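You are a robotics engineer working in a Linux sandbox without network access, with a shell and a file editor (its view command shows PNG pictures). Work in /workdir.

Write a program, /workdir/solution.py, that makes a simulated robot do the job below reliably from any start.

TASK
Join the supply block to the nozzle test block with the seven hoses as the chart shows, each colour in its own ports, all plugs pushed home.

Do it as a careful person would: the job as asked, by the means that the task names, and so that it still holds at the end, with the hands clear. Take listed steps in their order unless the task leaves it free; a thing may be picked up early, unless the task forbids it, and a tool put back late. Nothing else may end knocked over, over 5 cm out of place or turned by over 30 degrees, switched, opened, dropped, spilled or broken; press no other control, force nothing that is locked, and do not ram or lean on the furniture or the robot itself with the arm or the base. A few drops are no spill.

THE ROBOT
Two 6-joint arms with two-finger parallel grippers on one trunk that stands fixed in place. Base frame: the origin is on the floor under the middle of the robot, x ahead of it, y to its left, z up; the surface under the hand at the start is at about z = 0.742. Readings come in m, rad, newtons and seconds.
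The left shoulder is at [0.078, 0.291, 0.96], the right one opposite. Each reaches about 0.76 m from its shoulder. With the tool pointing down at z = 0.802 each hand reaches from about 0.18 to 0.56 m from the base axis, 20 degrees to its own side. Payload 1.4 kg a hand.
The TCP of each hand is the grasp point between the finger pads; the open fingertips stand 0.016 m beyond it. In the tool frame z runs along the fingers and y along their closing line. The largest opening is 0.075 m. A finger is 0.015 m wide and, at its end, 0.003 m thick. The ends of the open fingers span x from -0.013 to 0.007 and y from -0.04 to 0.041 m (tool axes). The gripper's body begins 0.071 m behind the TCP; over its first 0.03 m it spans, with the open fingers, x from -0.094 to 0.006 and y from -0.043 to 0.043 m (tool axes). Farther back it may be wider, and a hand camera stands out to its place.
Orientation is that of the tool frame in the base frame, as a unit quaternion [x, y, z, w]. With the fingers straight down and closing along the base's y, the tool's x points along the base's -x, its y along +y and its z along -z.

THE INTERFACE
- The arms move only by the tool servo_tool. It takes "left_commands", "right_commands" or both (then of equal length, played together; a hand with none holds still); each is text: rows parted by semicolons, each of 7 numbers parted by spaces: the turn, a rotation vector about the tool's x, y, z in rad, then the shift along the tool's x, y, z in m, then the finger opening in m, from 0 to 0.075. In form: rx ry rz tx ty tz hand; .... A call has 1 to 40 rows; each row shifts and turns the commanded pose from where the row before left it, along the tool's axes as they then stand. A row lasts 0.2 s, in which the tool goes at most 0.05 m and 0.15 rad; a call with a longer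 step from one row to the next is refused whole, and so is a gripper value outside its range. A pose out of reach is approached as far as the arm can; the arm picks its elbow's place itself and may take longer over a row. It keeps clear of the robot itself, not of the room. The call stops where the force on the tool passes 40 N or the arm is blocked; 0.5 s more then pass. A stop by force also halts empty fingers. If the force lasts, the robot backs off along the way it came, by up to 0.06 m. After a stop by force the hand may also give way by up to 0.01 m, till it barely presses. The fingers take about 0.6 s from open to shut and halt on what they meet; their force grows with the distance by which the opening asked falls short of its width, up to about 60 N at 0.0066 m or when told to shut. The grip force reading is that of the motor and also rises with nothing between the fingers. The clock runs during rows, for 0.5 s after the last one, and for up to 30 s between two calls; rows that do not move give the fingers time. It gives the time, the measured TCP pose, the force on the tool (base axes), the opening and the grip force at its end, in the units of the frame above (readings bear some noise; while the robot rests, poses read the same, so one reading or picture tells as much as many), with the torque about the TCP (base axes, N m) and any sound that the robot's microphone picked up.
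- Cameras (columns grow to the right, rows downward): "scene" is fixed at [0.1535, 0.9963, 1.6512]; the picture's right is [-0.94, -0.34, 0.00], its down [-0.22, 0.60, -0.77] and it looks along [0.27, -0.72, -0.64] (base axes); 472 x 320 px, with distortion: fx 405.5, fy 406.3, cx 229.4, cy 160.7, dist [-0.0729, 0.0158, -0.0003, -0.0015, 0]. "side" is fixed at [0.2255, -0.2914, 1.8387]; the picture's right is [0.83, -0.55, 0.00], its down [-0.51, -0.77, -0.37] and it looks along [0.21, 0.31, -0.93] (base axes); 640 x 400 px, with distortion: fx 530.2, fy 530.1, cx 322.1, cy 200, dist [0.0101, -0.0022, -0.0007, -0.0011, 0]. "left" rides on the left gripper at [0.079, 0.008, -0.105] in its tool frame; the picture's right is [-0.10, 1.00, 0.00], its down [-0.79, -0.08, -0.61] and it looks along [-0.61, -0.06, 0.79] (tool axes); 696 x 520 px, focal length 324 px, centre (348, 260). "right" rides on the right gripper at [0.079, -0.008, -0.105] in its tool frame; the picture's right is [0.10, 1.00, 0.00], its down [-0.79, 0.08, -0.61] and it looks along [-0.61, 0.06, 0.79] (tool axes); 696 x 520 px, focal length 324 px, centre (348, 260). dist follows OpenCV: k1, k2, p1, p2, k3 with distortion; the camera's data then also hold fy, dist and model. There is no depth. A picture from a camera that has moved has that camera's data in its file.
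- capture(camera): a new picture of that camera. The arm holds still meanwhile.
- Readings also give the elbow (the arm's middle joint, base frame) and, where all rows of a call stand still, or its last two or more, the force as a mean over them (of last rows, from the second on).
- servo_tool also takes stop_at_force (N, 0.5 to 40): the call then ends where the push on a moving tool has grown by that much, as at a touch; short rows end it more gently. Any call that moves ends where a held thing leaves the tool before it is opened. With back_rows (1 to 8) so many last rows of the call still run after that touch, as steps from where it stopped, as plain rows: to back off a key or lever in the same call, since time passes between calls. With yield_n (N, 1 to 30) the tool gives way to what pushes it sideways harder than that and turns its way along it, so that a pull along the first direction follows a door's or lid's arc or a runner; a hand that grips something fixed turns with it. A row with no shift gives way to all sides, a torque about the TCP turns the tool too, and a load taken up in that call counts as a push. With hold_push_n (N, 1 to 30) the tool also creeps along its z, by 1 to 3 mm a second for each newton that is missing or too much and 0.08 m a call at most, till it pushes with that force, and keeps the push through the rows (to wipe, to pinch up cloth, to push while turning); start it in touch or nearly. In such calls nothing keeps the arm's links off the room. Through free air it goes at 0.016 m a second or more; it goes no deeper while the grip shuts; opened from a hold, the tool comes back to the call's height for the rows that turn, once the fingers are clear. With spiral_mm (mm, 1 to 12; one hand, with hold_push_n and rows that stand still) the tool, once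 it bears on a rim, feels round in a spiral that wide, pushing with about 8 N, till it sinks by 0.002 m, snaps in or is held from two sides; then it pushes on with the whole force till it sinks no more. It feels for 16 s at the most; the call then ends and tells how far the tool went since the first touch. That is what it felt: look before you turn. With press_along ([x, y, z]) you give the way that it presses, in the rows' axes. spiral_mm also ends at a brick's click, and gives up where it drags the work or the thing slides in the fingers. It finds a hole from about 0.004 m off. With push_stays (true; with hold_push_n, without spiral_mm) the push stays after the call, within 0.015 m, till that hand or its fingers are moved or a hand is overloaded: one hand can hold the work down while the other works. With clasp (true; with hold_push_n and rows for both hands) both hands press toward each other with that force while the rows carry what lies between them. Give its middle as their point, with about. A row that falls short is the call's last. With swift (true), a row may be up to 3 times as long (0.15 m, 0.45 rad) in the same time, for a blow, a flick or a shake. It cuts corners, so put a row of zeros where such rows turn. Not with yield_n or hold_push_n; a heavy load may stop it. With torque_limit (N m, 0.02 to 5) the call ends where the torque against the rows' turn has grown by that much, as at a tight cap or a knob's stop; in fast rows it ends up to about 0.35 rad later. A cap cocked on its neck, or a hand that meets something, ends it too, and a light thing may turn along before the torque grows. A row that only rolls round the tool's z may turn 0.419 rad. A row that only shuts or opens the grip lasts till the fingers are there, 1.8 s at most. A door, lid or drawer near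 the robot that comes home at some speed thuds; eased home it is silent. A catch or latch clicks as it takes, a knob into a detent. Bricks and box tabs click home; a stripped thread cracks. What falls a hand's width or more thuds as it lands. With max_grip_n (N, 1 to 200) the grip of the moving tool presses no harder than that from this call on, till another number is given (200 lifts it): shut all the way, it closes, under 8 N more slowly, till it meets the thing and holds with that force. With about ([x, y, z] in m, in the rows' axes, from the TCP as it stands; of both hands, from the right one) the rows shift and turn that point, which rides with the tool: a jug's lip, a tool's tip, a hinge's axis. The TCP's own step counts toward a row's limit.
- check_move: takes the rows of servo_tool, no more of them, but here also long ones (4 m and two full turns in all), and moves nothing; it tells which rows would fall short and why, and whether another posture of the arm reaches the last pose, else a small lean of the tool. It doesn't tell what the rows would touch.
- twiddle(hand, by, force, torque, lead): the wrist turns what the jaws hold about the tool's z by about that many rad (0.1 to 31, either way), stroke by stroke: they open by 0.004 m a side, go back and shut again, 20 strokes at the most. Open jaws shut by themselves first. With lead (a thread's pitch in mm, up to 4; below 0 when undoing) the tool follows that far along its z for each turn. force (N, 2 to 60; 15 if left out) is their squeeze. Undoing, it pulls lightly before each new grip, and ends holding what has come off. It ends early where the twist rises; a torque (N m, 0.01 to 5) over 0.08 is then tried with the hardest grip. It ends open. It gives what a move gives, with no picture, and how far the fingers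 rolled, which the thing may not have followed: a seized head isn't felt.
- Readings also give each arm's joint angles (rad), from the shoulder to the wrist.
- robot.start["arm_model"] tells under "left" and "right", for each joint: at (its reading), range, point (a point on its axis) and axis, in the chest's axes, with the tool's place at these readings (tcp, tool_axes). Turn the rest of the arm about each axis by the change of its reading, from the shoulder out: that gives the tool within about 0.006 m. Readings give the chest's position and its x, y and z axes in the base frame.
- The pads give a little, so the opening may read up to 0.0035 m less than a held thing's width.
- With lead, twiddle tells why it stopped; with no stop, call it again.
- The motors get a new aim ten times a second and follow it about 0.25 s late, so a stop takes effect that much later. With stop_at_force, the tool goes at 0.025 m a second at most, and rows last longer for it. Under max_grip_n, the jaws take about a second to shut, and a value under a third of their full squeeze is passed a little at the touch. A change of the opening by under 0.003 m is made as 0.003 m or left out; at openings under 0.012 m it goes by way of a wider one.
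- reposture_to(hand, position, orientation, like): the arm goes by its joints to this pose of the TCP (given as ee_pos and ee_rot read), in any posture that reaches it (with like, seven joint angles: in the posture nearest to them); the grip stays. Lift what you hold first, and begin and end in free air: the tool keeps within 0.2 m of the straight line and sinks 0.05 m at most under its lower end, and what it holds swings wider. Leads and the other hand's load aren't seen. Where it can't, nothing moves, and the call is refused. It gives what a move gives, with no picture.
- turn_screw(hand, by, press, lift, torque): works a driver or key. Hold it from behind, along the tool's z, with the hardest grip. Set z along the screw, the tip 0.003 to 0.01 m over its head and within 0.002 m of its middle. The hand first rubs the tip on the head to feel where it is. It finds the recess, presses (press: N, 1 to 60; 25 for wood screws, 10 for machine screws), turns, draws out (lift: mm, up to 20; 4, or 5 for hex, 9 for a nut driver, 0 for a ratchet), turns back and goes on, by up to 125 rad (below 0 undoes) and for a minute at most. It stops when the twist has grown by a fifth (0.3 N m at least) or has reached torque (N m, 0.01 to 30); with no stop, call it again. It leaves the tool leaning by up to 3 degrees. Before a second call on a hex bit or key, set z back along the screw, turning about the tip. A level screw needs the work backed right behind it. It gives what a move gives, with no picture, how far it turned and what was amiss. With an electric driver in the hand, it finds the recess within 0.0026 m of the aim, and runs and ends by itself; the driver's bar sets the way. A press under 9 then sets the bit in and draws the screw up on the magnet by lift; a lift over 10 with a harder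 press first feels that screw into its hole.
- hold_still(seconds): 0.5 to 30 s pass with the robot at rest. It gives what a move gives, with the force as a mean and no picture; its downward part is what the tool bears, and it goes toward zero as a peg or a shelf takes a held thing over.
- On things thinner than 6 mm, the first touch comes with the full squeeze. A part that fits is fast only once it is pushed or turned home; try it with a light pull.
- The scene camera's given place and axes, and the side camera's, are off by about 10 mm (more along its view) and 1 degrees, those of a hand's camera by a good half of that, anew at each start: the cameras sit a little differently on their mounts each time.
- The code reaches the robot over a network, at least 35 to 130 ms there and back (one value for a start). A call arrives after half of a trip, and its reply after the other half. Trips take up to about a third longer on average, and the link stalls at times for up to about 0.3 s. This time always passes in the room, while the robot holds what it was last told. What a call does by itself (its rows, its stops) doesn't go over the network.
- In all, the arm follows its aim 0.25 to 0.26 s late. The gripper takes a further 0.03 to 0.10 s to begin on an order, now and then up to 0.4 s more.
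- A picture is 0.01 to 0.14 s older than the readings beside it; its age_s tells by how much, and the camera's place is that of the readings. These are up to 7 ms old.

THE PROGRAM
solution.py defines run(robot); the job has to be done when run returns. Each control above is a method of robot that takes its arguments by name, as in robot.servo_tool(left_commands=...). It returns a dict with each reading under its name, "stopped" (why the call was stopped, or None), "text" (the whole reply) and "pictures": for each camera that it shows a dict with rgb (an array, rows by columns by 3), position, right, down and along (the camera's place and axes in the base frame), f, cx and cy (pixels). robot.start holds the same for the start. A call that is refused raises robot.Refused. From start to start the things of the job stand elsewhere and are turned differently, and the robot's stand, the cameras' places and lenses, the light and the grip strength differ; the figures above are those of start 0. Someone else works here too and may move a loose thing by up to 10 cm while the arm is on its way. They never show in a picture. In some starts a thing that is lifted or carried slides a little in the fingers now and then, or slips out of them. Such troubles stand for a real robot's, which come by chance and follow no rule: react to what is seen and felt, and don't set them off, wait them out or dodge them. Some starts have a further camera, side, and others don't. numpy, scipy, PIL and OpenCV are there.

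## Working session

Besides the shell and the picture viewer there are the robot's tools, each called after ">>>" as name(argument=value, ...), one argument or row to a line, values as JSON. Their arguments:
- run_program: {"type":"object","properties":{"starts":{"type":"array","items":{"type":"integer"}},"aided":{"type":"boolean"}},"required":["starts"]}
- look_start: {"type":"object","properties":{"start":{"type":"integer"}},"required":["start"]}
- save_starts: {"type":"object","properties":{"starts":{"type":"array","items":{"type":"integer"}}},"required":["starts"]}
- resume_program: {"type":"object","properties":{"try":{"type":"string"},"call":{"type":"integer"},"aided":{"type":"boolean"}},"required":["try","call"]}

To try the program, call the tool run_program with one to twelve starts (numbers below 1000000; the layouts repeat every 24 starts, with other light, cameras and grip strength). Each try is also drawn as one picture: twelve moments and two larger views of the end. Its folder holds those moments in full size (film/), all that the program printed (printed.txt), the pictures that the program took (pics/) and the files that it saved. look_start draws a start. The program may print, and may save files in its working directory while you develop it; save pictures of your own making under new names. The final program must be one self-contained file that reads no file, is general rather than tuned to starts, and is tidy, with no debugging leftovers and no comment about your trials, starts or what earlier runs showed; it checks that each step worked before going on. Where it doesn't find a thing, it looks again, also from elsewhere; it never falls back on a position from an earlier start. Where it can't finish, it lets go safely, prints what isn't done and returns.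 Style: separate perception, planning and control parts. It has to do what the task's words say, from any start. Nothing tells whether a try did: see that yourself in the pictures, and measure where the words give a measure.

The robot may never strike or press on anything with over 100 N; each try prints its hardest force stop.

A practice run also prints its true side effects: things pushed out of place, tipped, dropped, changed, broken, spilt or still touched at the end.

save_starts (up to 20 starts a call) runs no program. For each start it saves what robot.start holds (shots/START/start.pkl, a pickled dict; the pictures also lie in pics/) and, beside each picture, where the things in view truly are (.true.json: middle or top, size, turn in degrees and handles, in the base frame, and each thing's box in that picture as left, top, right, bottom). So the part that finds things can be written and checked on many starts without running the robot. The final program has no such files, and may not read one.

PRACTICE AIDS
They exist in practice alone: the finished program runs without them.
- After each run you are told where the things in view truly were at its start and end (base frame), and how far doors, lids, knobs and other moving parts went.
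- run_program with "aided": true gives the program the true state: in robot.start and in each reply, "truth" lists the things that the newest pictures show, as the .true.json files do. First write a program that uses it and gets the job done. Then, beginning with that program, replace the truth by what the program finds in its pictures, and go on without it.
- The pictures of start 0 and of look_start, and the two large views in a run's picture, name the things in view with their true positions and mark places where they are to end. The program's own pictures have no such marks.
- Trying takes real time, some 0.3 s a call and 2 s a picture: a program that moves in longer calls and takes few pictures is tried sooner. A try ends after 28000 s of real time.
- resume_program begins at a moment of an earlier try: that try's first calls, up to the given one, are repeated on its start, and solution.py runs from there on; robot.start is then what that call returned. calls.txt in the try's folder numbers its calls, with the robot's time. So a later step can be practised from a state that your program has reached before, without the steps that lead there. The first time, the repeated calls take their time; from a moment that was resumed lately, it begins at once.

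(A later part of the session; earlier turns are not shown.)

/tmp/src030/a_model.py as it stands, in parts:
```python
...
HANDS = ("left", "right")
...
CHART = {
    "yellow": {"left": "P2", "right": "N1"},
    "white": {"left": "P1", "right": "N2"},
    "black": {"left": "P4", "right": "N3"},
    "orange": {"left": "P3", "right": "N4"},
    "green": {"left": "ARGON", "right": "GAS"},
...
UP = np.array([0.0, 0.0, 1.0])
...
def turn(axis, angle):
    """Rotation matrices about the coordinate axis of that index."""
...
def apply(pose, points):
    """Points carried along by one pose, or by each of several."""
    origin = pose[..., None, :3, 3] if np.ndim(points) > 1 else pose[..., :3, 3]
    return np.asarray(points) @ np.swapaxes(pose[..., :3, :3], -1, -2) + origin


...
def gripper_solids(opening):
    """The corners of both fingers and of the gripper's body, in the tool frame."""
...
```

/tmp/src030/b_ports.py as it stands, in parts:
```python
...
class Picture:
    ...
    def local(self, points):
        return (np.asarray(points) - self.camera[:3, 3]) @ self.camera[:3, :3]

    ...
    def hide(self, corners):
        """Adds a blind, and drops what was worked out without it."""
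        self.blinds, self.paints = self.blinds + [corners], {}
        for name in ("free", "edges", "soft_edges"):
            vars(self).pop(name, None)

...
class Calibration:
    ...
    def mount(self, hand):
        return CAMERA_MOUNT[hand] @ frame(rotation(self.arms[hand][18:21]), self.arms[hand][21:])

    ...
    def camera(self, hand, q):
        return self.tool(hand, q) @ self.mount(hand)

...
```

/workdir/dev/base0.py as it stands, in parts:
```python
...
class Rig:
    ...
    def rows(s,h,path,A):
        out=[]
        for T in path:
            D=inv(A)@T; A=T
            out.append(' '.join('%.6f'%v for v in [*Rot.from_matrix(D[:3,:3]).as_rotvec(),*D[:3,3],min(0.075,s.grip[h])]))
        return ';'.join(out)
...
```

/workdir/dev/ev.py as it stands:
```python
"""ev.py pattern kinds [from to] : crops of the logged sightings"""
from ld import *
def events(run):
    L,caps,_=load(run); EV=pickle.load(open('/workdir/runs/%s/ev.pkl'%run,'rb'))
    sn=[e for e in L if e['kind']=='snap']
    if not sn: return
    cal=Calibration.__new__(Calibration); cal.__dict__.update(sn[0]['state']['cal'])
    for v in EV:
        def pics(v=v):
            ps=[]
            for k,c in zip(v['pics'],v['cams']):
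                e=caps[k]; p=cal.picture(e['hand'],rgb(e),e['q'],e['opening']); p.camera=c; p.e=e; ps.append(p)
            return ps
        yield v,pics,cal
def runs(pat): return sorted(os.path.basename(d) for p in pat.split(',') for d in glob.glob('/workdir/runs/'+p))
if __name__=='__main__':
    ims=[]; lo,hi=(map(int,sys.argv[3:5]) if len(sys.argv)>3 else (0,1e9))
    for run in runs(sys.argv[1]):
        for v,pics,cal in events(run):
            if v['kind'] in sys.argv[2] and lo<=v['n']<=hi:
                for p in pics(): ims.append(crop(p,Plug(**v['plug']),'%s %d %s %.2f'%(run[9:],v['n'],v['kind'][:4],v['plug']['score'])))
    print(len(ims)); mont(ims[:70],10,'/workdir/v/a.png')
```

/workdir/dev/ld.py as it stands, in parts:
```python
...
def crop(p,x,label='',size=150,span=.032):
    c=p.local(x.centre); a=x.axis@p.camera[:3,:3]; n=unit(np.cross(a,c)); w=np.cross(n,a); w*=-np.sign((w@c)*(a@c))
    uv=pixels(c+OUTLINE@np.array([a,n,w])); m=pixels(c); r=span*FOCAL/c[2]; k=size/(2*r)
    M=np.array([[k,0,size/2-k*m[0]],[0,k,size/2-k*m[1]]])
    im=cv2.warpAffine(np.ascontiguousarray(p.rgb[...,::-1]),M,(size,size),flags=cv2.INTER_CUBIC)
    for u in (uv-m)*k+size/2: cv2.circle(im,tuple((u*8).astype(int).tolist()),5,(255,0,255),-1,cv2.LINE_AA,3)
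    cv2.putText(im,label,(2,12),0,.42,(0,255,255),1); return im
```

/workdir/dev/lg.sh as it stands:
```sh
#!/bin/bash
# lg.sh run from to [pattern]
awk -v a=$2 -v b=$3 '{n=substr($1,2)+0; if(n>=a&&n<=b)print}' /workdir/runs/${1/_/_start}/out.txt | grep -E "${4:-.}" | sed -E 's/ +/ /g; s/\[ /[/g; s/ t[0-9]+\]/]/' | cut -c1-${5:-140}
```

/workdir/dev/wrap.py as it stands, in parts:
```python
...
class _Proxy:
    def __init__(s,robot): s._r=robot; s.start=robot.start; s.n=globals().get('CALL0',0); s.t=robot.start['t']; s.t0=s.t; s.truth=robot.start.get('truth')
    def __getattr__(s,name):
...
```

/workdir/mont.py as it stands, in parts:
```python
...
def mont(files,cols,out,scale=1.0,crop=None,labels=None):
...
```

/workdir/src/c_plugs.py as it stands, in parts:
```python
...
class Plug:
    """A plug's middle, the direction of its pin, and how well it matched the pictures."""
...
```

>>> run_program(
  starts=[48,49,50,51,52,53,54,55,56,57,58,59],
  aided=true,
)

```text
start 48: the program ran to its end; ended at 1155 s after 686 calls; force stops 1, the hardest at 40 N; side effects: none; picture: runs/031_start48/film.png
truly, at the start (base frame, m): white hose middle [0.526, 0.238, 0.745]; white hose plug middle [0.38, 0.252, 0.747], turned 88.0 degrees; white hose plug middle [0.676, 0.235, 0.747], turned 87.0 degrees; yellow hose middle [0.452, 0.251, 0.744]; yellow hose plug middle [0.304, 0.249, 0.747], turned 91.0 degrees; yellow hose plug middle [0.6, 0.254, 0.747], turned 91.0 degrees; orange hose middle [0.542, 0.156, 0.744]; orange hose plug middle [0.394, 0.166, 0.747], turned 86.0 degrees; orange hose plug middle [0.69, 0.145, 0.747], turned 86.0 degrees; black hose middle [0.452, 0.142, 0.744]; black hose plug middle [0.305, 0.131, 0.747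], turned 91.0 degrees; black hose plug middle [0.601, 0.136, 0.747], turned 91.0 degrees; blue hose middle [0.545, -0.198, 0.744]; blue hose plug middle [0.396, -0.199, 0.747], turned 90.0 degrees; blue hose plug middle [0.693, -0.198, 0.747], turned 90.0 degrees; red hose middle [0.479, -0.177, 0.747]
truly, at the end (base frame, m): white hose middle [0.557, -0.008, 0.863]; white hose plug middle [0.568, 0.057, 0.787], turned -152.0 degrees; white hose plug middle [0.532, -0.066, 0.787], turned -164.0 degrees; yellow hose middle [0.549, -0.01, 0.86]; yellow hose plug middle [0.532, 0.058, 0.787], turned 11.0 degrees; yellow hose plug middle [0.568, -0.067, 0.787], turned -21.0 degrees; orange hose middle [0.477, -0.01, 0.861]; orange hose plug middle [0.496, 0.057, 0.787], turned 33.0 degrees; orange hose plug middle [0.46, -0.067, 0.787], turned -24.0 degrees; black hose middle [0.496, -0.007, 0.858]; black hose plug middle [0.46, 0.057, 0.787], turned -20.0 degrees; black hose plug middle [0.496, -0.067, 0.787], turned 1.0 degrees; blue hose middle [0.406, 0.0, 0.862]; blue hose plug middle [0.388, -0.067, 0.787], turned -165.0 degrees; blue hose plug middle [0.424, 0.058, 0.787], turned 160.0 degrees; red hose middle [0.496, -0.151, 0.744]

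start 49: the program ran to its end; ended at 985 s after 557 calls; force stops 0; side effects: none; picture: runs/031_start49/film.png
truly, at the start (base frame, m): white hose middle [0.446, 0.278, 0.744]; white hose plug middle [0.298, 0.281, 0.747], turned 89.0 degrees; white hose plug middle [0.594, 0.276, 0.747], turned 89.0 degrees; yellow hose middle [0.516, 0.25, 0.744]; yellow hose plug middle [0.369, 0.239, 0.747], turned 96.0 degrees; yellow hose plug middle [0.664, 0.271, 0.747], turned 96.0 degrees; orange hose middle [0.483, 0.193, 0.744]; orange hose plug middle [0.335, 0.184, 0.747], turned 93.0 degrees; orange hose plug middle [0.631, 0.202, 0.747], turned 93.0 degrees; black hose middle [0.562, 0.176, 0.749]; black hose plug middle [0.416, 0.148, 0.747], turned 101.0 degrees; black hose plug middle [0.707, 0.205, 0.747], turned 101.0 degrees; blue hose middle [0.542, -0.198, 0.749]; blue hose plug middle [0.394, -0.174, 0.747], turned 74.0 degrees; blue hose plug middle [0.686, -0.229, 0.747], turned 85.0 degrees; red hose middle [0.467, -0.204, 0.744]
truly, at the end (base frame, m): white hose middle [0.549, -0.009, 0.862]; white hose plug middle [0.568, 0.057, 0.787], turned 2.0 degrees; white hose plug middle [0.532, -0.067, 0.787], turned -25.0 degrees; yellow hose middle [0.551, -0.014, 0.861]; yellow hose plug middle [0.532, 0.057, 0.787], turned 4.0 degrees; yellow hose plug middle [0.568, -0.067, 0.787], turned -29.0 degrees; orange hose middle [0.469, -0.006, 0.858]; orange hose plug middle [0.46, -0.067, 0.787], turned 17.0 degrees; orange hose plug middle [0.496, 0.057, 0.787], turned 5.0 degrees; black hose middle [0.479, -0.018, 0.86]; black hose plug middle [0.46, 0.057, 0.787], turned 23.0 degrees; black hose plug middle [0.496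, -0.067, 0.787], turned -29.0 degrees; blue hose middle [0.397, -0.001, 0.862]; blue hose plug middle [0.388, -0.068, 0.787], turned 143.0 degrees; blue hose plug middle [0.424, 0.057, 0.787], turned -113.0 degrees; red hose middle [0.368, -0.009, 0.859]

start 50: the program ran to its end; ended at 1204 s after 751 calls; force stops 2, the hardest at 40 N; side effects: none; picture: runs/031_start50/film.png
truly, at the start (base frame, m): white hose middle [0.428, 0.101, 0.747]; white hose plug middle [0.281, 0.121, 0.747], turned -102.0 degrees; white hose plug middle [0.576, 0.101, 0.747], turned -86.0 degrees; yellow hose middle [0.347, 0.101, 0.751]; yellow hose plug middle [0.199, 0.103, 0.747], turned 89.0 degrees; yellow hose plug middle [0.496, 0.115, 0.748], turned 112.0 degrees; orange hose middle [0.349, 0.058, 0.744]; orange hose plug middle [0.202, 0.074, 0.747], turned 84.0 degrees; orange hose plug middle [0.496, 0.041, 0.747], turned 84.0 degrees; black hose middle [0.361, -0.007, 0.744]; black hose plug middle [0.213, -0.018, 0.747], turned 95.0 degrees; black hose plug middle [0.508, 0.005, 0.747], turned 94.0 degrees; blue hose middle [0.349, -0.175, 0.744]; blue hose plug middle [0.202, -0.195, 0.747], turned 101.0 degrees; blue hose plug middle [0.497, -0.163, 0.747], turned 95.0 degrees; red hose middle [0.375, -0.341, 0.744]
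truly, at the end (base frame, m): white hose middle [0.449, -0.159, 0.861]; white hose plug middle [0.468, -0.093, 0.787], turned -163.0 degrees; white hose plug middle [0.432, -0.217, 0.787], turned -177.0 degrees; yellow hose middle [0.482, -0.152, 0.824]; yellow hose plug middle [0.433, -0.093, 0.787], turned -73.0 degrees; yellow hose plug middle [0.468, -0.218, 0.788], turned 64.0 degrees; orange hose middle [0.375, -0.157, 0.863]; orange hose plug middle [0.396, -0.093, 0.787], turned -9.0 degrees; orange hose plug middle [0.36, -0.217, 0.787], turned -23.0 degrees; black hose middle [0.376, -0.159, 0.862]; black hose plug middle [0.397, -0.218, 0.787], turned 2.0 degrees; black hose plug middle [0.36, -0.093, 0.787], turned -16.0 degrees; blue hose middle [0.347, -0.175, 0.744]; blue hose plug middle [0.2, -0.195, 0.747], turned 99.0 degrees; blue hose plug middle [0.495, -0.162, 0.747], turned 94.0 degrees; red hose middle [0.375, -0.341, 0.744]

start 51: the program ran to its end; ended at 1031 s after 619 calls; force stops 0; side effects: none; picture: runs/031_start51/film.png
truly, at the start (base frame, m): white hose middle [0.452, 0.277, 0.744]; white hose plug middle [0.304, 0.272, 0.747], turned 92.0 degrees; white hose plug middle [0.6, 0.283, 0.747], turned 92.0 degrees; yellow hose middle [0.562, 0.245, 0.744]; yellow hose plug middle [0.414, 0.234, 0.747], turned 94.0 degrees; yellow hose plug middle [0.709, 0.255, 0.747], turned 94.0 degrees; orange hose middle [0.52, 0.176, 0.744]; orange hose plug middle [0.372, 0.179, 0.747], turned 89.0 degrees; orange hose plug middle [0.668, 0.172, 0.747], turned 89.0 degrees; black hose middle [0.475, 0.137, 0.744]; black hose plug middle [0.326, 0.133, 0.747], turned 90.0 degrees; black hose plug middle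 [0.623, 0.132, 0.747], turned 90.0 degrees; blue hose middle [0.442, -0.147, 0.744]; blue hose plug middle [0.295, -0.136, 0.747], turned 86.0 degrees; blue hose plug middle [0.592, -0.15, 0.747], turned 87.0 degrees; red hose middle [0.481, -0.197, 0.744]
truly, at the end (base frame, m): white hose middle [0.548, -0.007, 0.862]; white hose plug middle [0.568, 0.058, 0.787], turned 2.0 degrees; white hose plug middle [0.532, -0.066, 0.787], turned -23.0 degrees; yellow hose middle [0.556, -0.007, 0.86]; yellow hose plug middle [0.532, 0.058, 0.787], turned 1.0 degrees; yellow hose plug middle [0.568, -0.067, 0.787], turned -20.0 degrees; orange hose middle [0.477, -0.007, 0.862]; orange hose plug middle [0.496, 0.057, 0.787], turned 11.0 degrees; orange hose plug middle [0.46, -0.067, 0.787], turned -24.0 degrees; black hose middle [0.483, -0.011, 0.859]; black hose plug middle [0.496, -0.066, 0.787], turned 6.0 degrees; black hose plug middle [0.46, 0.057, 0.787], turned 25.0 degrees; blue hose middle [0.402, -0.004, 0.862]; blue hose plug middle [0.424, 0.057, 0.787], turned 8.0 degrees; blue hose plug middle [0.388, -0.067, 0.787], turned -11.0 degrees; red hose middle [0.369, -0.009, 0.859]

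start 52: the program ran to its end; ended at 1203 s after 660 calls; force stops 2, the hardest at 40 N; side effects: none; picture: runs/031_start52/film.png
truly, at the start (base frame, m): white hose middle [0.531, 0.272, 0.744]; white hose plug middle [0.383, 0.279, 0.747], turned 87.0 degrees; white hose plug middle [0.679, 0.266, 0.747], turned 87.0 degrees; yellow hose middle [0.411, 0.18, 0.748]; yellow hose plug middle [0.287, 0.097, 0.747], turned -58.0 degrees; yellow hose plug middle [0.528, 0.271, 0.752], turned -51.0 degrees; orange hose middle [0.496, 0.2, 0.744]; orange hose plug middle [0.348, 0.202, 0.747], turned 88.0 degrees; orange hose plug middle [0.644, 0.205, 0.747], turned 93.0 degrees; black hose middle [0.478, 0.161, 0.745]; black hose plug middle [0.33, 0.159, 0.748], turned 90.0 degrees; black hose plug middle [0.627, 0.166, 0.747], turned 93.0 degrees; blue hose middle [0.535, -0.15, 0.744]; blue hose plug middle [0.388, -0.141, 0.747], turned 84.0 degrees; blue hose plug middle [0.684, -0.147, 0.747], turned 93.0 degrees; red hose middle [0.457, -0.184, 0.744]
truly, at the end (base frame, m): white hose middle [0.55, -0.005, 0.862]; white hose plug middle [0.568, 0.058, 0.787], turned 5.0 degrees; white hose plug middle [0.532, -0.067, 0.787], turned -20.0 degrees; yellow hose middle [0.552, -0.006, 0.863]; yellow hose plug middle [0.568, -0.067, 0.787], turned -27.0 degrees; yellow hose plug middle [0.532, 0.057, 0.787], turned 85.0 degrees; orange hose middle [0.479, -0.009, 0.862]; orange hose plug middle [0.496, 0.057, 0.787], turned 15.0 degrees; orange hose plug middle [0.46, -0.067, 0.787], turned -22.0 degrees; black hose middle [0.504, 0.147, 0.744]; black hose plug middle [0.358, 0.13, 0.747], turned 95.0 degrees; black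 hose plug middle [0.651, 0.166, 0.747], turned 96.0 degrees; blue hose middle [0.535, -0.15, 0.744]; blue hose plug middle [0.388, -0.141, 0.747], turned 84.0 degrees; blue hose plug middle [0.684, -0.147, 0.747], turned 93.0 degrees; red hose middle [0.457, -0.184, 0.744]

start 53: the program ran to its end; ended at 1079 s after 655 calls; force stops 0; side effects: none; picture: runs/031_start53/film.png
truly, at the start (base frame, m): white hose middle [0.565, 0.154, 0.746]; white hose plug middle [0.417, 0.161, 0.748], turned 91.0 degrees; white hose plug middle [0.714, 0.144, 0.747], turned 87.0 degrees; yellow hose middle [0.442, 0.179, 0.744]; yellow hose plug middle [0.293, 0.179, 0.747], turned 90.0 degrees; yellow hose plug middle [0.59, 0.179, 0.747], turned 90.0 degrees; orange hose middle [0.452, 0.148, 0.745]; orange hose plug middle [0.304, 0.141, 0.747], turned 92.0 degrees; orange hose plug middle [0.6, 0.159, 0.753], turned 95.0 degrees; black hose middle [0.519, 0.098, 0.744]; black hose plug middle [0.371, 0.105, 0.747], turned 87.0 degrees; black hose plug middle [0.667, 0.091, 0.747], turned 87.0 degrees; blue hose middle [0.432, -0.188, 0.744]; blue hose plug middle [0.288, -0.172, 0.747], turned 82.0 degrees; blue hose plug middle [0.585, -0.192, 0.747], turned 84.0 degrees; red hose middle [0.498, -0.251, 0.744]
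truly, at the end (base frame, m): white hose middle [0.553, -0.058, 0.862]; white hose plug middle [0.568, 0.008, 0.787], turned 22.0 degrees; white hose plug middle [0.532, -0.117, 0.787], turned -22.0 degrees; yellow hose middle [0.556, -0.063, 0.861]; yellow hose plug middle [0.532, 0.007, 0.787], turned 10.0 degrees; yellow hose plug middle [0.568, -0.117, 0.787], turned -20.0 degrees; orange hose middle [0.478, -0.059, 0.862]; orange hose plug middle [0.496, 0.007, 0.787], turned 2.0 degrees; orange hose plug middle [0.46, -0.117, 0.787], turned -21.0 degrees; black hose middle [0.484, -0.062, 0.861]; black hose plug middle [0.46, 0.007, 0.787], turned 19.0 degrees; black hose plug middle [0.496, -0.116, 0.787], turned -25.0 degrees; blue hose middle [0.41, -0.057, 0.86]; blue hose plug middle [0.388, -0.118, 0.787], turned -163.0 degrees; blue hose plug middle [0.424, 0.008, 0.787], turned 174.0 degrees; red hose middle [0.498, -0.251, 0.744]

start 54: the program ran to its end; ended at 1124 s after 673 calls; force stops 2, the hardest at 40 N; side effects: none; picture: runs/031_start54/film.png
truly, at the start (base frame, m): white hose middle [0.479, 0.296, 0.751]; white hose plug middle [0.334, 0.325, 0.747], turned 78.0 degrees; white hose plug middle [0.624, 0.266, 0.747], turned 78.0 degrees; yellow hose middle [0.401, 0.287, 0.744]; yellow hose plug middle [0.253, 0.283, 0.747], turned 92.0 degrees; yellow hose plug middle [0.549, 0.292, 0.747], turned 92.0 degrees; orange hose middle [0.506, 0.188, 0.746]; orange hose plug middle [0.367, 0.238, 0.747], turned 75.0 degrees; orange hose plug middle [0.65, 0.148, 0.747], turned 71.0 degrees; black hose middle [0.415, 0.202, 0.744]; black hose plug middle [0.267, 0.206, 0.747], turned 88.0 degrees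; black hose plug middle [0.564, 0.197, 0.747], turned 88.0 degrees; blue hose middle [0.486, -0.116, 0.744]; blue hose plug middle [0.338, -0.114, 0.747], turned 89.0 degrees; blue hose plug middle [0.634, -0.118, 0.747], turned 89.0 degrees; red hose middle [0.5, -0.169, 0.744]
truly, at the end (base frame, m): white hose middle [0.502, 0.039, 0.862]; white hose plug middle [0.518, 0.107, 0.787], turned -12.0 degrees; white hose plug middle [0.482, -0.016, 0.787], turned 11.0 degrees; yellow hose middle [0.507, 0.037, 0.861]; yellow hose plug middle [0.482, 0.107, 0.787], turned 13.0 degrees; yellow hose plug middle [0.518, -0.017, 0.787], turned -15.0 degrees; orange hose middle [0.421, 0.045, 0.862]; orange hose plug middle [0.446, 0.108, 0.787], turned 35.0 degrees; orange hose plug middle [0.41, -0.017, 0.787], turned -65.0 degrees; black hose middle [0.436, 0.038, 0.861]; black hose plug middle [0.41, 0.107, 0.787], turned 32.0 degrees; black hose plug middle [0.446, -0.016, 0.787], turned -29.0 degrees; blue hose middle [0.359, 0.049, 0.861]; blue hose plug middle [0.338, -0.017, 0.787], turned -177.0 degrees; blue hose plug middle [0.374, 0.107, 0.787], turned 158.0 degrees; red hose middle [0.317, 0.046, 0.863]

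start 55: the program ran to its end; ended at 1202 s after 662 calls; force stops 0; side effects: hs red a is still touched; hs red b is still touched; picture: runs/031_start55/film.png
truly, at the start (base frame, m): white hose middle [0.483, 0.147, 0.744]; white hose plug middle [0.335, 0.157, 0.747], turned 86.0 degrees; white hose plug middle [0.631, 0.136, 0.747], turned 86.0 degrees; yellow hose middle [0.483, 0.074, 0.744]; yellow hose plug middle [0.34, 0.116, 0.747], turned 74.0 degrees; yellow hose plug middle [0.625, 0.032, 0.747], turned 73.0 degrees; orange hose middle [0.398, 0.122, 0.744]; orange hose plug middle [0.254, 0.157, 0.747], turned 77.0 degrees; orange hose plug middle [0.542, 0.088, 0.747], turned 77.0 degrees; black hose middle [0.386, 0.043, 0.744]; black hose plug middle [0.239, 0.057, 0.747], turned 85.0 degrees; black hose plug middle [0.534, 0.03, 0.747], turned 85.0 degrees; blue hose middle [0.478, -0.264, 0.744]; blue hose plug middle [0.33, -0.251, 0.747], turned 85.0 degrees; blue hose plug middle [0.625, -0.278, 0.747], turned 85.0 degrees; red hose middle [0.413, -0.308, 0.744]
truly, at the end (base frame, m): white hose middle [0.5, -0.109, 0.862]; white hose plug middle [0.518, -0.043, 0.787], turned 2.0 degrees; white hose plug middle [0.482, -0.167, 0.787], turned -21.0 degrees; yellow hose middle [0.506, -0.114, 0.861]; yellow hose plug middle [0.482, -0.044, 0.787], turned 24.0 degrees; yellow hose plug middle [0.518, -0.167, 0.787], turned -23.0 degrees; orange hose middle [0.407, -0.116, 0.859]; orange hose plug middle [0.444, -0.045, 0.79], turned -42.0 degrees; orange hose plug middle [0.41, -0.167, 0.787], turned 35.0 degrees; black hose middle [0.411, -0.123, 0.858]; black hose plug middle [0.409, -0.044, 0.79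], turned -10.0 degrees; black hose plug middle [0.446, -0.167, 0.787], turned -32.0 degrees; blue hose middle [0.478, -0.261, 0.744]; blue hose plug middle [0.33, -0.241, 0.747], turned 83.0 degrees; blue hose plug middle [0.625, -0.278, 0.747], turned 85.0 degrees; red hose middle [0.348, 0.032, 1.101]

start 56: the program ran to its end; ended at 1046 s after 603 calls; force stops 0; side effects: none; picture: runs/031_start56/film.png
truly, at the start (base frame, m): white hose middle [0.545, 0.275, 0.746]; white hose plug middle [0.401, 0.313, 0.748], turned 76.0 degrees; white hose plug middle [0.689, 0.239, 0.747], turned 77.0 degrees; yellow hose middle [0.455, 0.295, 0.744]; yellow hose plug middle [0.307, 0.299, 0.747], turned 88.0 degrees; yellow hose plug middle [0.604, 0.291, 0.747], turned 88.0 degrees; orange hose middle [0.467, 0.255, 0.744]; orange hose plug middle [0.319, 0.265, 0.747], turned 86.0 degrees; orange hose plug middle [0.615, 0.245, 0.747], turned 86.0 degrees; black hose middle [0.445, 0.21, 0.744]; black hose plug middle [0.297, 0.22, 0.747], turned 86.0 degrees; black hose plug middle [0.593, 0.201, 0.747], turned 86.0 degrees; blue hose middle [0.466, -0.095, 0.744]; blue hose plug middle [0.319, -0.088, 0.747], turned 90.0 degrees; blue hose plug middle [0.615, -0.094, 0.747], turned 89.0 degrees; red hose middle [0.514, -0.192, 0.747]
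truly, at the end (base frame, m): white hose middle [0.551, 0.04, 0.861]; white hose plug middle [0.568, 0.107, 0.787], turned 160.0 degrees; white hose plug middle [0.532, -0.016, 0.787], turned -146.0 degrees; yellow hose middle [0.554, 0.036, 0.86]; yellow hose plug middle [0.532, 0.107, 0.787], turned 6.0 degrees; yellow hose plug middle [0.568, -0.017, 0.787], turned -22.0 degrees; orange hose middle [0.478, 0.044, 0.86]; orange hose plug middle [0.46, -0.017, 0.787], turned 19.0 degrees; orange hose plug middle [0.496, 0.107, 0.787], turned -20.0 degrees; black hose middle [0.48, 0.036, 0.86]; black hose plug middle [0.46, 0.107, 0.787], turned -1.0 degrees; black hose plug middle [0.496, -0.017, 0.787], turned -43.0 degrees; blue hose middle [0.429, 0.037, 0.839]; blue hose plug middle [0.424, 0.107, 0.787], turned 94.0 degrees; blue hose plug middle [0.388, -0.017, 0.787], turned 180.0 degrees; red hose middle [0.362, 0.048, 0.86]

start 57: the program ran to its end; ended at 743 s after 434 calls; force stops 0; side effects: none; picture: runs/031_start57/film.png
truly, at the start (base frame, m): white hose middle [0.526, 0.23, 0.744]; white hose plug middle [0.378, 0.227, 0.747], turned 91.0 degrees; white hose plug middle [0.674, 0.233, 0.747], turned 91.0 degrees; yellow hose middle [0.44, 0.195, 0.744]; yellow hose plug middle [0.292, 0.191, 0.747], turned 92.0 degrees; yellow hose plug middle [0.588, 0.2, 0.747], turned 92.0 degrees; orange hose middle [0.447, 0.161, 0.744]; orange hose plug middle [0.299, 0.16, 0.747], turned 90.0 degrees; orange hose plug middle [0.595, 0.162, 0.747], turned 90.0 degrees; black hose middle [0.498, 0.105, 0.744]; black hose plug middle [0.351, 0.119, 0.747], turned 84.0 degrees; black hose plug middle [0.646, 0.091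, 0.747], turned 84.0 degrees; blue hose middle [0.468, -0.209, 0.744]; blue hose plug middle [0.32, -0.213, 0.747], turned 91.0 degrees; blue hose plug middle [0.616, -0.206, 0.747], turned 91.0 degrees; red hose middle [0.476, -0.257, 0.744]
truly, at the end (base frame, m): white hose middle [0.551, -0.057, 0.862]; white hose plug middle [0.568, 0.008, 0.787], turned 2.0 degrees; white hose plug middle [0.532, -0.117, 0.787], turned -17.0 degrees; yellow hose middle [0.555, -0.06, 0.862]; yellow hose plug middle [0.532, 0.007, 0.787], turned 5.0 degrees; yellow hose plug middle [0.568, -0.116, 0.787], turned -20.0 degrees; orange hose middle [0.48, -0.059, 0.862]; orange hose plug middle [0.496, 0.008, 0.787], turned 19.0 degrees; orange hose plug middle [0.46, -0.116, 0.787], turned -25.0 degrees; black hose middle [0.484, -0.062, 0.861]; black hose plug middle [0.46, 0.007, 0.787], turned 24.0 degrees; black hose plug middle [0.496, -0.116, 0.787], turned -23.0 degrees; blue hose middle [0.409, -0.053, 0.862]; blue hose plug middle [0.388, -0.117, 0.787], turned 159.0 degrees; blue hose plug middle [0.424, 0.007, 0.787], turned 161.0 degrees; red hose middle [0.37, -0.06, 0.86]

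start 58: the program ran to its end; ended at 774 s after 436 calls; force stops 1, the hardest at 40 N; side effects: none; picture: runs/031_start58/film.png
truly, at the start (base frame, m): white hose middle [0.403, 0.277, 0.744]; white hose plug middle [0.255, 0.273, 0.747], turned 92.0 degrees; white hose plug middle [0.551, 0.281, 0.747], turned 92.0 degrees; yellow hose middle [0.424, 0.237, 0.744]; yellow hose plug middle [0.275, 0.232, 0.747], turned 92.0 degrees; yellow hose plug middle [0.572, 0.241, 0.747], turned 92.0 degrees; orange hose middle [0.416, 0.19, 0.744]; orange hose plug middle [0.268, 0.196, 0.747], turned 88.0 degrees; orange hose plug middle [0.564, 0.184, 0.747], turned 88.0 degrees; black hose middle [0.429, 0.147, 0.744]; black hose plug middle [0.28, 0.14, 0.747], turned 92.0 degrees; black hose plug middle [0.577, 0.153, 0.747], turned 92.0 degrees; blue hose middle [0.385, -0.176, 0.744]; blue hose plug middle [0.237, -0.174, 0.747], turned 89.0 degrees; blue hose plug middle [0.533, -0.178, 0.747], turned 89.0 degrees; red hose middle [0.412, -0.209, 0.744]
truly, at the end (base frame, m): white hose middle [0.5, -0.008, 0.862]; white hose plug middle [0.518, 0.057, 0.787], turned 7.0 degrees; white hose plug middle [0.482, -0.066, 0.787], turned -21.0 degrees; yellow hose middle [0.504, -0.012, 0.861]; yellow hose plug middle [0.482, 0.057, 0.787], turned -1.0 degrees; yellow hose plug middle [0.518, -0.067, 0.787], turned -14.0 degrees; orange hose middle [0.428, -0.008, 0.862]; orange hose plug middle [0.446, 0.057, 0.787], turned 2.0 degrees; orange hose plug middle [0.41, -0.066, 0.787], turned -23.0 degrees; black hose middle [0.434, -0.013, 0.861]; black hose plug middle [0.41, 0.057, 0.787], turned 27.0 degrees; black hose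 plug middle [0.446, -0.066, 0.787], turned -27.0 degrees; blue hose middle [0.358, 0.001, 0.861]; blue hose plug middle [0.338, -0.067, 0.787], turned -178.0 degrees; blue hose plug middle [0.374, 0.057, 0.787], turned 159.0 degrees; red hose middle [0.316, -0.009, 0.859]

start 59: the program ran to its end; ended at 1203 s after 731 calls; force stops 5, the hardest at 42 N; side effects: none; picture: runs/031_start59/film.png
truly, at the start (base frame, m): white hose middle [0.362, 0.335, 0.744]; white hose plug middle [0.214, 0.335, 0.747], turned 90.0 degrees; white hose plug middle [0.51, 0.335, 0.747], turned 90.0 degrees; yellow hose middle [0.491, 0.297, 0.744]; yellow hose plug middle [0.344, 0.282, 0.747], turned 95.0 degrees; yellow hose plug middle [0.639, 0.311, 0.747], turned 95.0 degrees; orange hose middle [0.362, 0.253, 0.744]; orange hose plug middle [0.214, 0.266, 0.747], turned 85.0 degrees; orange hose plug middle [0.509, 0.239, 0.747], turned 85.0 degrees; black hose middle [0.386, 0.207, 0.744]; black hose plug middle [0.237, 0.211, 0.747], turned 89.0 degrees; black hose plug middle [0.534, 0.204, 0.747], turned 89.0 degrees; blue hose middle [0.368, -0.105, 0.744]; blue hose plug middle [0.22, -0.114, 0.747], turned 93.0 degrees; blue hose plug middle [0.516, -0.097, 0.747], turned 93.0 degrees; red hose middle [0.435, -0.176, 0.744]
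truly, at the end (base frame, m): white hose middle [0.449, 0.042, 0.862]; white hose plug middle [0.468, 0.108, 0.787], turned 6.0 degrees; white hose plug middle [0.432, -0.016, 0.787], turned -21.0 degrees; yellow hose middle [0.456, 0.037, 0.861]; yellow hose plug middle [0.432, 0.107, 0.787], turned 4.0 degrees; yellow hose plug middle [0.468, -0.017, 0.787], turned -17.0 degrees; orange hose middle [0.372, 0.045, 0.86]; orange hose plug middle [0.36, -0.017, 0.787], turned 22.0 degrees; orange hose plug middle [0.396, 0.107, 0.787], turned -17.0 degrees; black hose middle [0.384, 0.039, 0.862]; black hose plug middle [0.36, 0.107, 0.787], turned 4.0 degrees; black hose plug middle [0.396, -0.016, 0.787], turned -14.0 degrees; blue hose middle [0.306, 0.051, 0.862]; blue hose plug middle [0.288, -0.017, 0.787], turned -170.0 degrees; blue hose plug middle [0.324, 0.107, 0.787], turned 161.0 degrees; red hose middle [0.436, -0.173, 0.744]
```

```bash
cd /workdir && python3 dev/sm.py '031*' | sed -E 's/ +/ /g; s/\| if s.t.*limit//' | cut -c1-800
```

```text
031_start48: | yellow@54 phL.!R.(f)! | white@98 phL.(b)!R.! | black@140 phhhL.!R.!.!.!.! <nosnap@213> POP@222 UhL.!R.! | orange@256 phL.!R.! | green@298 phL.!R.! | blue@340 phhL.!R.! | red@394 <gone@402> <nohose@444> <nohose@486> <nohose@528> <nohose@570> <gone@581> <nohose@623> <nohose@665> | END t1154 real 1865 cpu 108 calls 686
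031_start49: | yellow@54 phL..!R.(b)! | white@104 phL.(b)!R.! | black@146 phL..!R.! | orange@200 p <noclose@215> phhhL.!R.! | green@287 phL.!R.! | blue@329 phL.!R.! | red@371 p <noclose@389> p <noclose@411> p <noclose@442> phhhL.!R.! | END t985 real 1617 cpu 86 calls 557
031_start50: | yellow@54 phL.(b)!R.! | white@96 phL.(f)!R.! | black@138 p <noclose@150> <gone@165> phhhL.!R....! | orange@251 phL..!R.(f)! | green@298 phL.!R... <reach@343> R... <reach@358> R....!..!.... <nosnap@415> POP@424 UhL.(b)!R.....~. <reach@475> POP@487 Uhhh <nohang@498> hL.!R... <reach@533> R...!....!..!.! <nosnap@592> POP@601 UhL.!R.! | blue@635 p <noclose@653> p <noclose@675> p <noclose@697> <gone@718> <gone@741>  | END t1204 real 2186 cpu 130 calls 751
031_start51: | yellow@54 phhL.!R.! | white@110 phL.(b)!R.! | black@154 phhhL.......!R...!...!...!. <nosnap@303> POP@312 UhL..!R.! | orange@353 phhL.!R.! | green@409 phL.!R.! | blue@451 phhhL.!R.! | red@508 phhhL.!R.! | END t1031 real 1971 cpu 91 calls 619
031_start52: | yellow@54 phL.(b)!. <nosnap@90> hL.(f)!R.! | white@126 phhL.(b)!R..! | black@185 p <noclose@200> p <noclose@222> p <noclose@250> p <noclose@282> <reach@312> <reach@341> <reach@370> p <noclose@409> | orange@412 <gone@429> <reach@452> <reach@472> phL.!R.! | green@535 p(f) <STOP@545> phL.!R.! | blue@594 p <noclose@606> p <noclose@622> (f) <STOP@641>  | END t1203 real 1653 cpu 157 calls 660
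031_start53: | yellow@54 phL.!R.! | white@96 phL.(b)!.....(b)!....(b)! <nosnap@172> hL.(b)!R.! | black@208 phL.!R..! | orange@257 phL.!R.! | green@299 phhL.!R.! | blue@353 phhL.!R..! | red@414 <gone@434> <gone@460> <gone@486> <gone@512> <gone@539> <gone@566> <gone@599> <gone@634> | END t1079 real 1715 cpu 105 calls 655
031_start54: | yellow@54 phL..!R.! | white@101 phL.!R.! | black@150 phL..!R.!..!.!.! <nosnap@218> POP@227 UhL..(f)!R.!.!.!.! <nosnap@289> POP@298 UhL..!R..! | orange@344 phL.(f)!R..! | green@391 phL.!R.! | blue@435 phL.!R.! | red@479 <gone@484> <gone@495> <gone@509> phhhL..!R..!.!.!.! <nosnap@605> POP@617 UhL.!R..! | END t1123 real 2038 cpu 94 calls 673
031_start55: | yellow@54 phL.!R.! | white@96 phL.!R.! | black@138 phL.!R.!.!...!.! <nosnap@208> POP@217 UhL.!R.! | orange@251 phL.!R.!.!.!.! <nosnap@309> POP@318 UhL.!R.! | green@352 phL.!R.! | blue@394 p <noclose@403> p <noclose@419> p <noclose@441> p <noclose@472> p <noclose@506> p <noclose@546> ~(b) <STOP@588> <nohose@630> | red@632 phh  | TypeError: catching classes that do not inherit from BaseException is not allowe | END t1202 real 1834 cpu 121 calls 662
031_start56: | yellow@54 phL.!R.! | white@96 phL.!R.! | black@142 phL.!R..!.!.......! <nosnap@229> POP@238 UhL.!R.!...!..!.! <nosnap@303> POP@312 UhL.!R.! | orange@346 phhhL.!R.! | green@417 phL.!R.! | blue@459 phhhL.!R.! | red@522 phhhL.!R.! | END t1046 real 1874 cpu 89 calls 603
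031_start57: | yellow@54 phL.(b)!R.!.! | white@102 phhL.(b)!R.! | black@158 phL.!R.! | orange@200 phL.!R.! | green@245 phL.!R.! | blue@287 phL.!R.! | red@331 phhhL.!R...! | END t743 real 1313 cpu 64 calls 434
031_start58: | yellow@54 phL.!R.! | white@96 phL..!R..! | black@148 phL.!R.! | orange@190 phL.!R.(f)! | green@232 phL.!R.! | blue@276 phL.!R.! | red@320 <gone@325> <gone@336> <gone@347> phhhL.!R.! | END t774 real 1443 cpu 68 calls 436
031_start59: | yellow@54 phL.!R.(f)! | white@98 phL.!R.! | black@140 phL.!R..!....! | orange@208 <gone@213> <gone@224> <gone@235> phhhL.!R.! | green@309 phL.!..(f) <STOP@349> L.!......... <nosnap@405> POP@406 hL.!........!. <unseen@473> L(f) <STOP@476> phhL.!....... <unseen@556> L..!. <nosnap@577> hhL.!...(f) <STOP@617> L.!.......(f) <STOP@660> POP@661 | blue@670 phL.!R.! | red@712  | END t1203 real 2266 cpu 91 calls 731
```

```bash
cd /workdir/dev && sed -i 's/def __init__(s,robot): s._r=robot;/def __init__(s,robot): s.Refused=robot.Refused; s._r=robot;/' wrap.py; ./lg.sh 031_48 188 256 'port|stroke|nudge|plug in|!!|unpl' 150; echo; ./lg.sh 031_55 172 210 'port|stroke|plug in|!!' 150
```

```text
[189] port black 0.43 marks [8, 8] tip [-1.2 5.3 15. ] lean [0.1 0.1] grip 52.6 [-1.1 0.8 16.1] T[495 -66 812] tilt 1 d[-1.9 9. -2. ]
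[189] nudge [0. 0. 0.] aim 52.6 0
[193] port black 0.41 marks [7, 8] tip [1.5 0.2 -1. ] lean [-0.1 -0.8] grip 53.5 [-1.1 0.5 16.4] T[497 -71 796] tilt 1 d[-1.1 9.2 -2. ]
[194] stroke [3.6 -0.5 4.1] T[497 -71 796] tilt 1 d[-1.1 9.2 -2. ]
[195] nudge [-0.6 -0.1 0. ] aim 53.4 0
[199] port black 0.39 marks [8, 8] tip [-0.5 -0.3 -1.2] lean [1. 0.8] grip 52.5 [-1. 0.5 15.9] T[495 -73 796] tilt 2 d[-1.6 10.2 -2.2]
[200] stroke [-1.4 -0.2 3.9] T[495 -73 796] tilt 1 d[-1.6 10.2 -2.2]
[201] nudge [-0.4 0. 0. ] aim 52.5 4
[205] port black 0.41 marks [9, 8] tip [0. -0.8 -0.8] lean [-0. 4.5] grip 52.0 [-1.2 0.6 16.2] T[496 -74 796] tilt 3 d[-1.7 9.4 -1.8]
[206] stroke [-5.6 -0.1 5.4] T[496 -74 796] tilt 3 d[-1.7 9.4 -1.8]
[207] nudge [-0.5 0.3 0. ] aim 51.4 -4
[211] port black 0.42 marks [8, 8] tip [-0.3 -0.5 -1.7] lean [-0.6 -5.1] grip 52.5 [-1. 0.5 16.1] T[496 -70 796] tilt 6 d[-1.8 9.1 -2.7]
[212] stroke [-1.9 -0.3 3.2] T[496 -70 796] tilt 6 d[-1.8 9.1 -2.7]
[222] !! {'heard': 'pop'}
[222] unplugged [0.0005 0.0002 0.063 ] 0.0122
[234] plug in left heading -87.5
[237] port black 0.47 marks [10, 7] tip [0.7 1.2 16.6] lean [0.3 0.5] grip 54.6 [3.6 -0.2 11. ] T[461 58 813] tilt 1 d[-2.9 4.7 -1.4]
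[237] nudge [0. 0. 0.] aim 54.6 0
[241] port black 0.40 marks [10, 7] tip [-0. 0. -3.] lean [-0.6 0.2] grip 54.5 [3.7 -0.2 10.8] T[460 57 794] tilt 0 d[-2.3 4.7 -2. ]
[242] !! {'heard': 'snap'}
[242] stroke [2.5 -0.4 1.5] T[460 57 787] tilt 1 d[-2.3 4.7 5. ]
[245] plug in right heading 87.5
[248] port black 0.41 marks [8, 8] tip [0. -0.7 12.6] lean [-0.3 -1.2] grip 54.2 [1.1 0.4 12.8] T[496 -68 809] tilt 2 d[-1.5 5.5 -1.4]
[248] nudge [0. 0. 0.] aim 54.2 0
[252] port black 0.44 marks [8, 8] tip [-0.3 0.8 -2.3] lean [0.6 -0.2] grip 54.2 [1.1 0.5 12.6] T[496 -67 794] tilt 1 d[-2.2 5.7 -1.3]
[253] !! {'heard': 'snap'}
[253] stroke [-3.6 0.5 1.9] T[496 -67 787] tilt 1 d[-2.2 5.7 5.7]

[174] port black 0.38 marks [8, 8] tip [-1.1 2.4 13.7] lean [-0.4 -1.3] grip 54.4 [-0.1 1. 15.7] T[445 -171 811] tilt 1 d[2.7 13.4 -2.3]
[178] port black 0.39 marks [8, 8] tip [2.1 -1. -1.7] lean [0.6 -0.2] grip 54.6 [-0.1 1. 15.8] T[448 -175 796] tilt 1 d[2.6 13.6 -2.7]
[179] stroke [3.3 -2.5 3.6] T[449 -175 796] tilt 1 d[1.6 13.6 -2.7]
[184] port black 0.41 marks [7, 8] tip [0.1 0.5 -1.7] lean [2. -1.2] grip 54.6 [-0.3 1. 15.9] T[446 -173 796] tilt 2 d[2. 13.5 -2.7]
[185] stroke [-2.5 0.1 2.9] T[446 -174 796] tilt 2 d[2. 14.5 -2.7]
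[190] port black 0.38 marks [6, 8] tip [0.8 1.1 -0.9] lean [1. 4.2] grip 54.4 [-0.6 1.1 16.2] T[447 -175 796] tilt 4 d[2. 14.1 -1.9]
[195] port black 0.39 marks [6, 8] tip [-2.2 0.8 -0.8] lean [0.2 4.5] grip 54.2 [-0.5 1. 15.8] T[444 -175 796] tilt 4 d[2.4 13.7 -1.9]
[200] port black 0.37 marks [6, 8] tip [1.2 1.1 -1.3] lean [0.4 2.8] grip 55.4 [-0.9 1.2 17.2] T[448 -176 796] tilt 4 d[1.7 15.6 -2.4]
[201] stroke [3.6 -1.2 0.7] T[448 -176 796] tilt 4 d[1.7 15.6 -2.4]
[206] port black 0.38 marks [8, 8] tip [0.7 -2.1 -1.9] lean [0.9 -3. ] grip 55.2 [-0.3 1. 16.1] T[447 -176 796] tilt 3 d[2. 14.5 -3. ]
[207] stroke [2.2 -1.3 4.6] T[447 -175 796] tilt 3 d[2. 13.5 -3. ]
```

```bash
cd /workdir/dev && export OMP_NUM_THREADS=1 && cat > pc.py <<'E'
"""pc.py run:n,n ... big crops of sightings, raw and marked"""
from ev import *
ims=[]
for a in sys.argv[1:]:
    run,ns=a.split(':'); ns=list(map(int,ns.split(',')))
    for v,pics,cal in events(run.replace('_','_start')):
        if v['n'] in ns:
            for p in pics():
                x=Plug(**v['plug']); ims.append(crop(p,x,'%s %d %s %.2f'%(run,v['n'],p.hand[0],x.score),260,.036))
mont(ims,4,'/workdir/v/a.png')
E
python3 pc.py 031_48:193,252 031_55:178,184 031_54:197,203 031_56:182,188
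```

```text
(no output)
```

View /workdir/v/a.png

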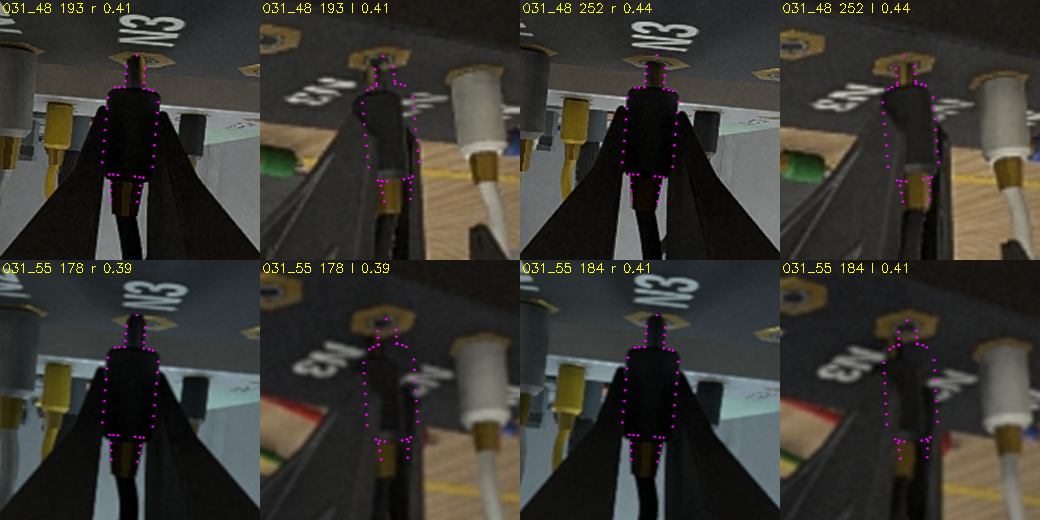

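```bash
cd /workdir/dev && export OMP_NUM_THREADS=1 && cat > pb.py <<'E'
"""pb.py pattern [part/of] : replay of the port fits against the truth"""
from ev import *
def sequences(pat):
    for run in runs(pat):
        E=list(events(run)); 
        if not E: continue
        seat=[t['centre'] for v,_,_ in E for t in (v['truth'] or []) if t['name'].endswith('plug') and abs(t['centre'][2]-.787)<.0006 and t['name'].startswith('yellow')]
        if not seat: continue
        s=seat[0]; mid=np.array([.46+.05*round((s[0]-.532)/.05),-.0046+.05*round((s[1]-.0574)/.05),0])
        for v,pics,cal in E:
            if v['kind']!='port': continue
            tr=[t for t in (v['truth'] or []) if t['name']==v['colour']+' hose plug']
            k=np.linalg.norm(cal.ports-v['port'],axis=1).argmin(); tp=mid+[(k%7-3)*.036,.062*(1 if k<7 else -1),.774]
            t=min(tr,key=lambda t:np.linalg.norm(t['centre']-tp)) if tr else None
            yield run,v,pics,cal,(t['centre']-tp+v['port'] if t else None),(t.get('tilt',0) if t else 0)
def prepare(v,pics,cal):
    ps=pics(); hand=ps[0].hand
    pose=ps[0].camera@np.linalg.inv(cal.mount(hand))
    if ps[1].e['opening']<.02: ps[1].hide(apply(np.linalg.inv(cal.mount(ps[1].hand)),Plug(np.array([.002,0,.0125]),turn(1,np.radians(55))@UP).corners))
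    fingers=[ps[1].local(apply(pose,s)) for s in gripper_solids(ps[0].e['opening'])[:2]]
    ps[1].hide(min(fingers,key=lambda c:np.linalg.norm(c[0])))
    return ps,pose
def report(R):
    for c in CHART:
        for h in HANDS:
            e=np.array([r['e'] for r in R if r['c']==c and r['h']==h]).reshape(-1,3)
            if len(e): d=np.linalg.norm(e[:,:2],axis=1); print('%-7s%s n%3d med'%(c,h[0],len(e)),np.median(e,0).round(1),'rms %.2f >1.5: %d >2.5: %d'%(np.sqrt((np.minimum(d,3)**2).mean()),(d>1.5).sum(),(d>2.5).sum()))
    print([(r['run'][2:].replace('start',''),r['n']) for r in R if np.linalg.norm(r['e'][:2])>2.5][:40])
if __name__=='__main__':
    R=[dict(run=run,n=v['n'],c=v['colour'],h='left' if v['port'][1]>cal.rows[:,1].mean() else 'right',e=1000*(v['plug']['centre']-t)) for run,v,pics,cal,t,_ in sequences(sys.argv[1]) if t is not None]
    report(R)
E
python3 pb.py '031*' | cut -c1-900
```

```text
yellow l n 29 med [ 0.  -0.3 -2. ] rms 0.79 >1.5: 1 >2.5: 0
yellow r n 25 med [-0.1  0.7 -1.9] rms 0.79 >1.5: 1 >2.5: 0
white  l n 36 med [-0.1 -0.2 -1.6] rms 1.71 >1.5: 11 >2.5: 11
white  r n 26 med [-0.1  0.8 -1.6] rms 0.93 >1.5: 3 >2.5: 0
black  l n 47 med [-0.1  0.2 -1.7] rms 0.66 >1.5: 1 >2.5: 0
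black  r n 85 med [-0.1  4.6 -1.7] rms 2.59 >1.5: 66 >2.5: 58
orange l n 27 med [-0.2 -0.1 -1.6] rms 0.65 >1.5: 0 >2.5: 0
orange r n 30 med [-0.   1.  -1.5] rms 1.47 >1.5: 6 >2.5: 5
blue   l n 18 med [-0.2 -0.4 -1.6] rms 0.56 >1.5: 0 >2.5: 0
blue   r n 19 med [-0.2  1.  -1.3] rms 1.21 >1.5: 2 >2.5: 0
[('1_48', 189), ('1_48', 193), ('1_48', 199), ('1_48', 205), ('1_48', 211), ('1_50', 232), ('1_50', 237), ('1_50', 242), ('1_50', 247), ('1_51', 250), ('1_51', 254), ('1_51', 259), ('1_51', 264), ('1_51', 270), ('1_51', 275), ('1_51', 280), ('1_51', 286), ('1_51', 291), ('1_51', 296), ('1_51', 302), ('1_53', 119), ('1_53', 123), ('1_53', 129), ('1_53', 134), ('1_53', 139), ('1_53', 144), ('1_53', 149), ('1_53', 155), ('1_53', 160), ('1_53', 165), ('1_53', 170), ('1_54', 189), ('1_54', 193), ('1_54', 199), ('1_54', 204), ('1_54', 210), ('1_54', 216), ('1_54', 265), ('1_54', 269), ('1_54', 275)]
```

```bash
cd /workdir/dev && export OMP_NUM_THREADS=1 && ./lg.sh 031_50 325 345 'port|stroke|plug in|!!|watch' 120; ./lg.sh 031_59 325 372 'port|stroke|plug in|!!|watch|SETB' 120; ./lg.sh 031_54 572 600 'port|plug in|!!|watch' 120;  ./lg.sh 031_55 280 292 'port|plug in|!!|watch' 120
```

```text
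[325] port green 0.48 marks [5, 6] tip [0.3 0.4 -3.4] lean [0.5 1.4] grip 55.9 [0.6 -0.1 12.9] 
[326] !! {'heard': 'snap'}
[326] stroke [-0.8 -0.7 0.2] 
[329] watch cost 1.43 -0.12 0.09 0.1 -60.0 45
[329] plug in right heading 90.0
[332] port green 0.41 marks [5, 6] tip [-79.4 28. 96.5] lean [-15.7 -2.5] grip 56.2 [1.3 0.1 12.1] 
[337] port green 0.42 marks [6, 6] tip [-87.7 28.5 76.5] lean [-16.1 -1.9] grip 55.5 [1. 0.2 12.5] 
[342] port green 0.40 marks [6, 6] tip [-94.1 41.7 80.1] lean [-16.2 0.2] grip 55.3 [0.9 0.2 12.7] 
[345] watch cost 1.42 -0.12 0.09 0.1 -50.0 45
[345] plug in right heading 92.5
[333] watch cost 2.54 0.0 -0.09 0.12 20.0 52
[333] plug in left heading -95.0
[336] port green 0.51 marks [6, 4] tip [-1. 1. 14.3] lean [-0.7 1.7] grip 59.2 [2.5 -0.3 11.2] 
[340] port green 0.50 marks [3, 4] tip [-0.1 0.7 -2.5] lean [0.2 1.4] grip 60.2 [2.7 -0.2 10.8] 
[341] stroke [-1.2 -7. 17.9] 
[346] port green 0.36 marks [0, 4] tip [-12.1 11.2 -8. ] lean [-3.6 3.6] grip 60.5 [2.5 -0.1 10.9] 
[349] !! stopped in row 7 (left hand): the force on the tool passed its limit at 41 N (the readings are from after the s
[349] SETBACK the arm was stopped (stopped in row 7 (left hand): the force on the tool passed its limit at 41 N (the rea
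[351] watch cost 2.53 0.0 -0.09 0.12 20.0 52
[351] plug in left heading -95.0
[354] port green 0.54 marks [6, 4] tip [1.2 -0.3 17. ] lean [0. 1.] grip 61.2 [2. -0.3 11.1] 
[358] port green 0.53 marks [1, 4] tip [-0.4 0. -2.1] lean [0.1 0.4] grip 61.3 [1.8 -0.2 11.4] 
[359] stroke [1.2 -6.6 13.2] 
[364] port green 0.36 marks [0, 4] tip [-7.5 3.5 -10.5] lean [-1.2 1.5] grip 61.0 [1.7 -0.2 11.5] 
[367] !! {'heard': 'snap'}
[369] port green 0.38 marks [0, 3] tip [-6.8 4.4 -14.1] lean [-1. 1.3] grip 60.6 [1.8 -0.2 11.6] 
[573] watch cost 1.19 -0.04 0.11 0.08 -20.0 31
[573] plug in right heading 92.5
[576] port red 0.45 marks [3, 2] tip [0.5 -0.7 16. ] lean [0.8 -2.9] grip 56.5 [0.5 0.1 13.6] 
[580] port red 0.49 marks [2, 1] tip [-1. 2. -0.8] lean [-0.6 -0.1] grip 57.0 [0. 0.2 14.4] 
[585] port red 0.49 marks [2, 2] tip [0.7 -0.7 1.1] lean [-0.1 -0.2] grip 57.0 [0. 0.2 14.2] 
[591] port red 0.49 marks [2, 2] tip [0.7 -0.3 1.1] lean [0.8 -0.4] grip 57.0 [0.1 0.2 14.1] 
[597] port red 0.50 marks [2, 1] tip [0.3 -0.2 1.1] lean [0.7 3.3] grip 57.0 [-0.1 0.3 14.5] 
[282] watch cost 1.11 -0.06 0.09 0.08 -60.0 52
[282] plug in right heading 75.0
[285] port orange 0.23 marks [8, 6] tip [0.7 -0.7 13.7] lean [0.2 -0.4] grip 55.1 [-3.2 1.2 19.5] T[411 -170 810] tilt 4
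[289] port orange 0.23 marks [8, 6] tip [-1. -0.9 -3.8] lean [-0.2 -0.6] grip 55.5 [-3.9 1.3 20.1] T[410 -171 792] tilt 
```

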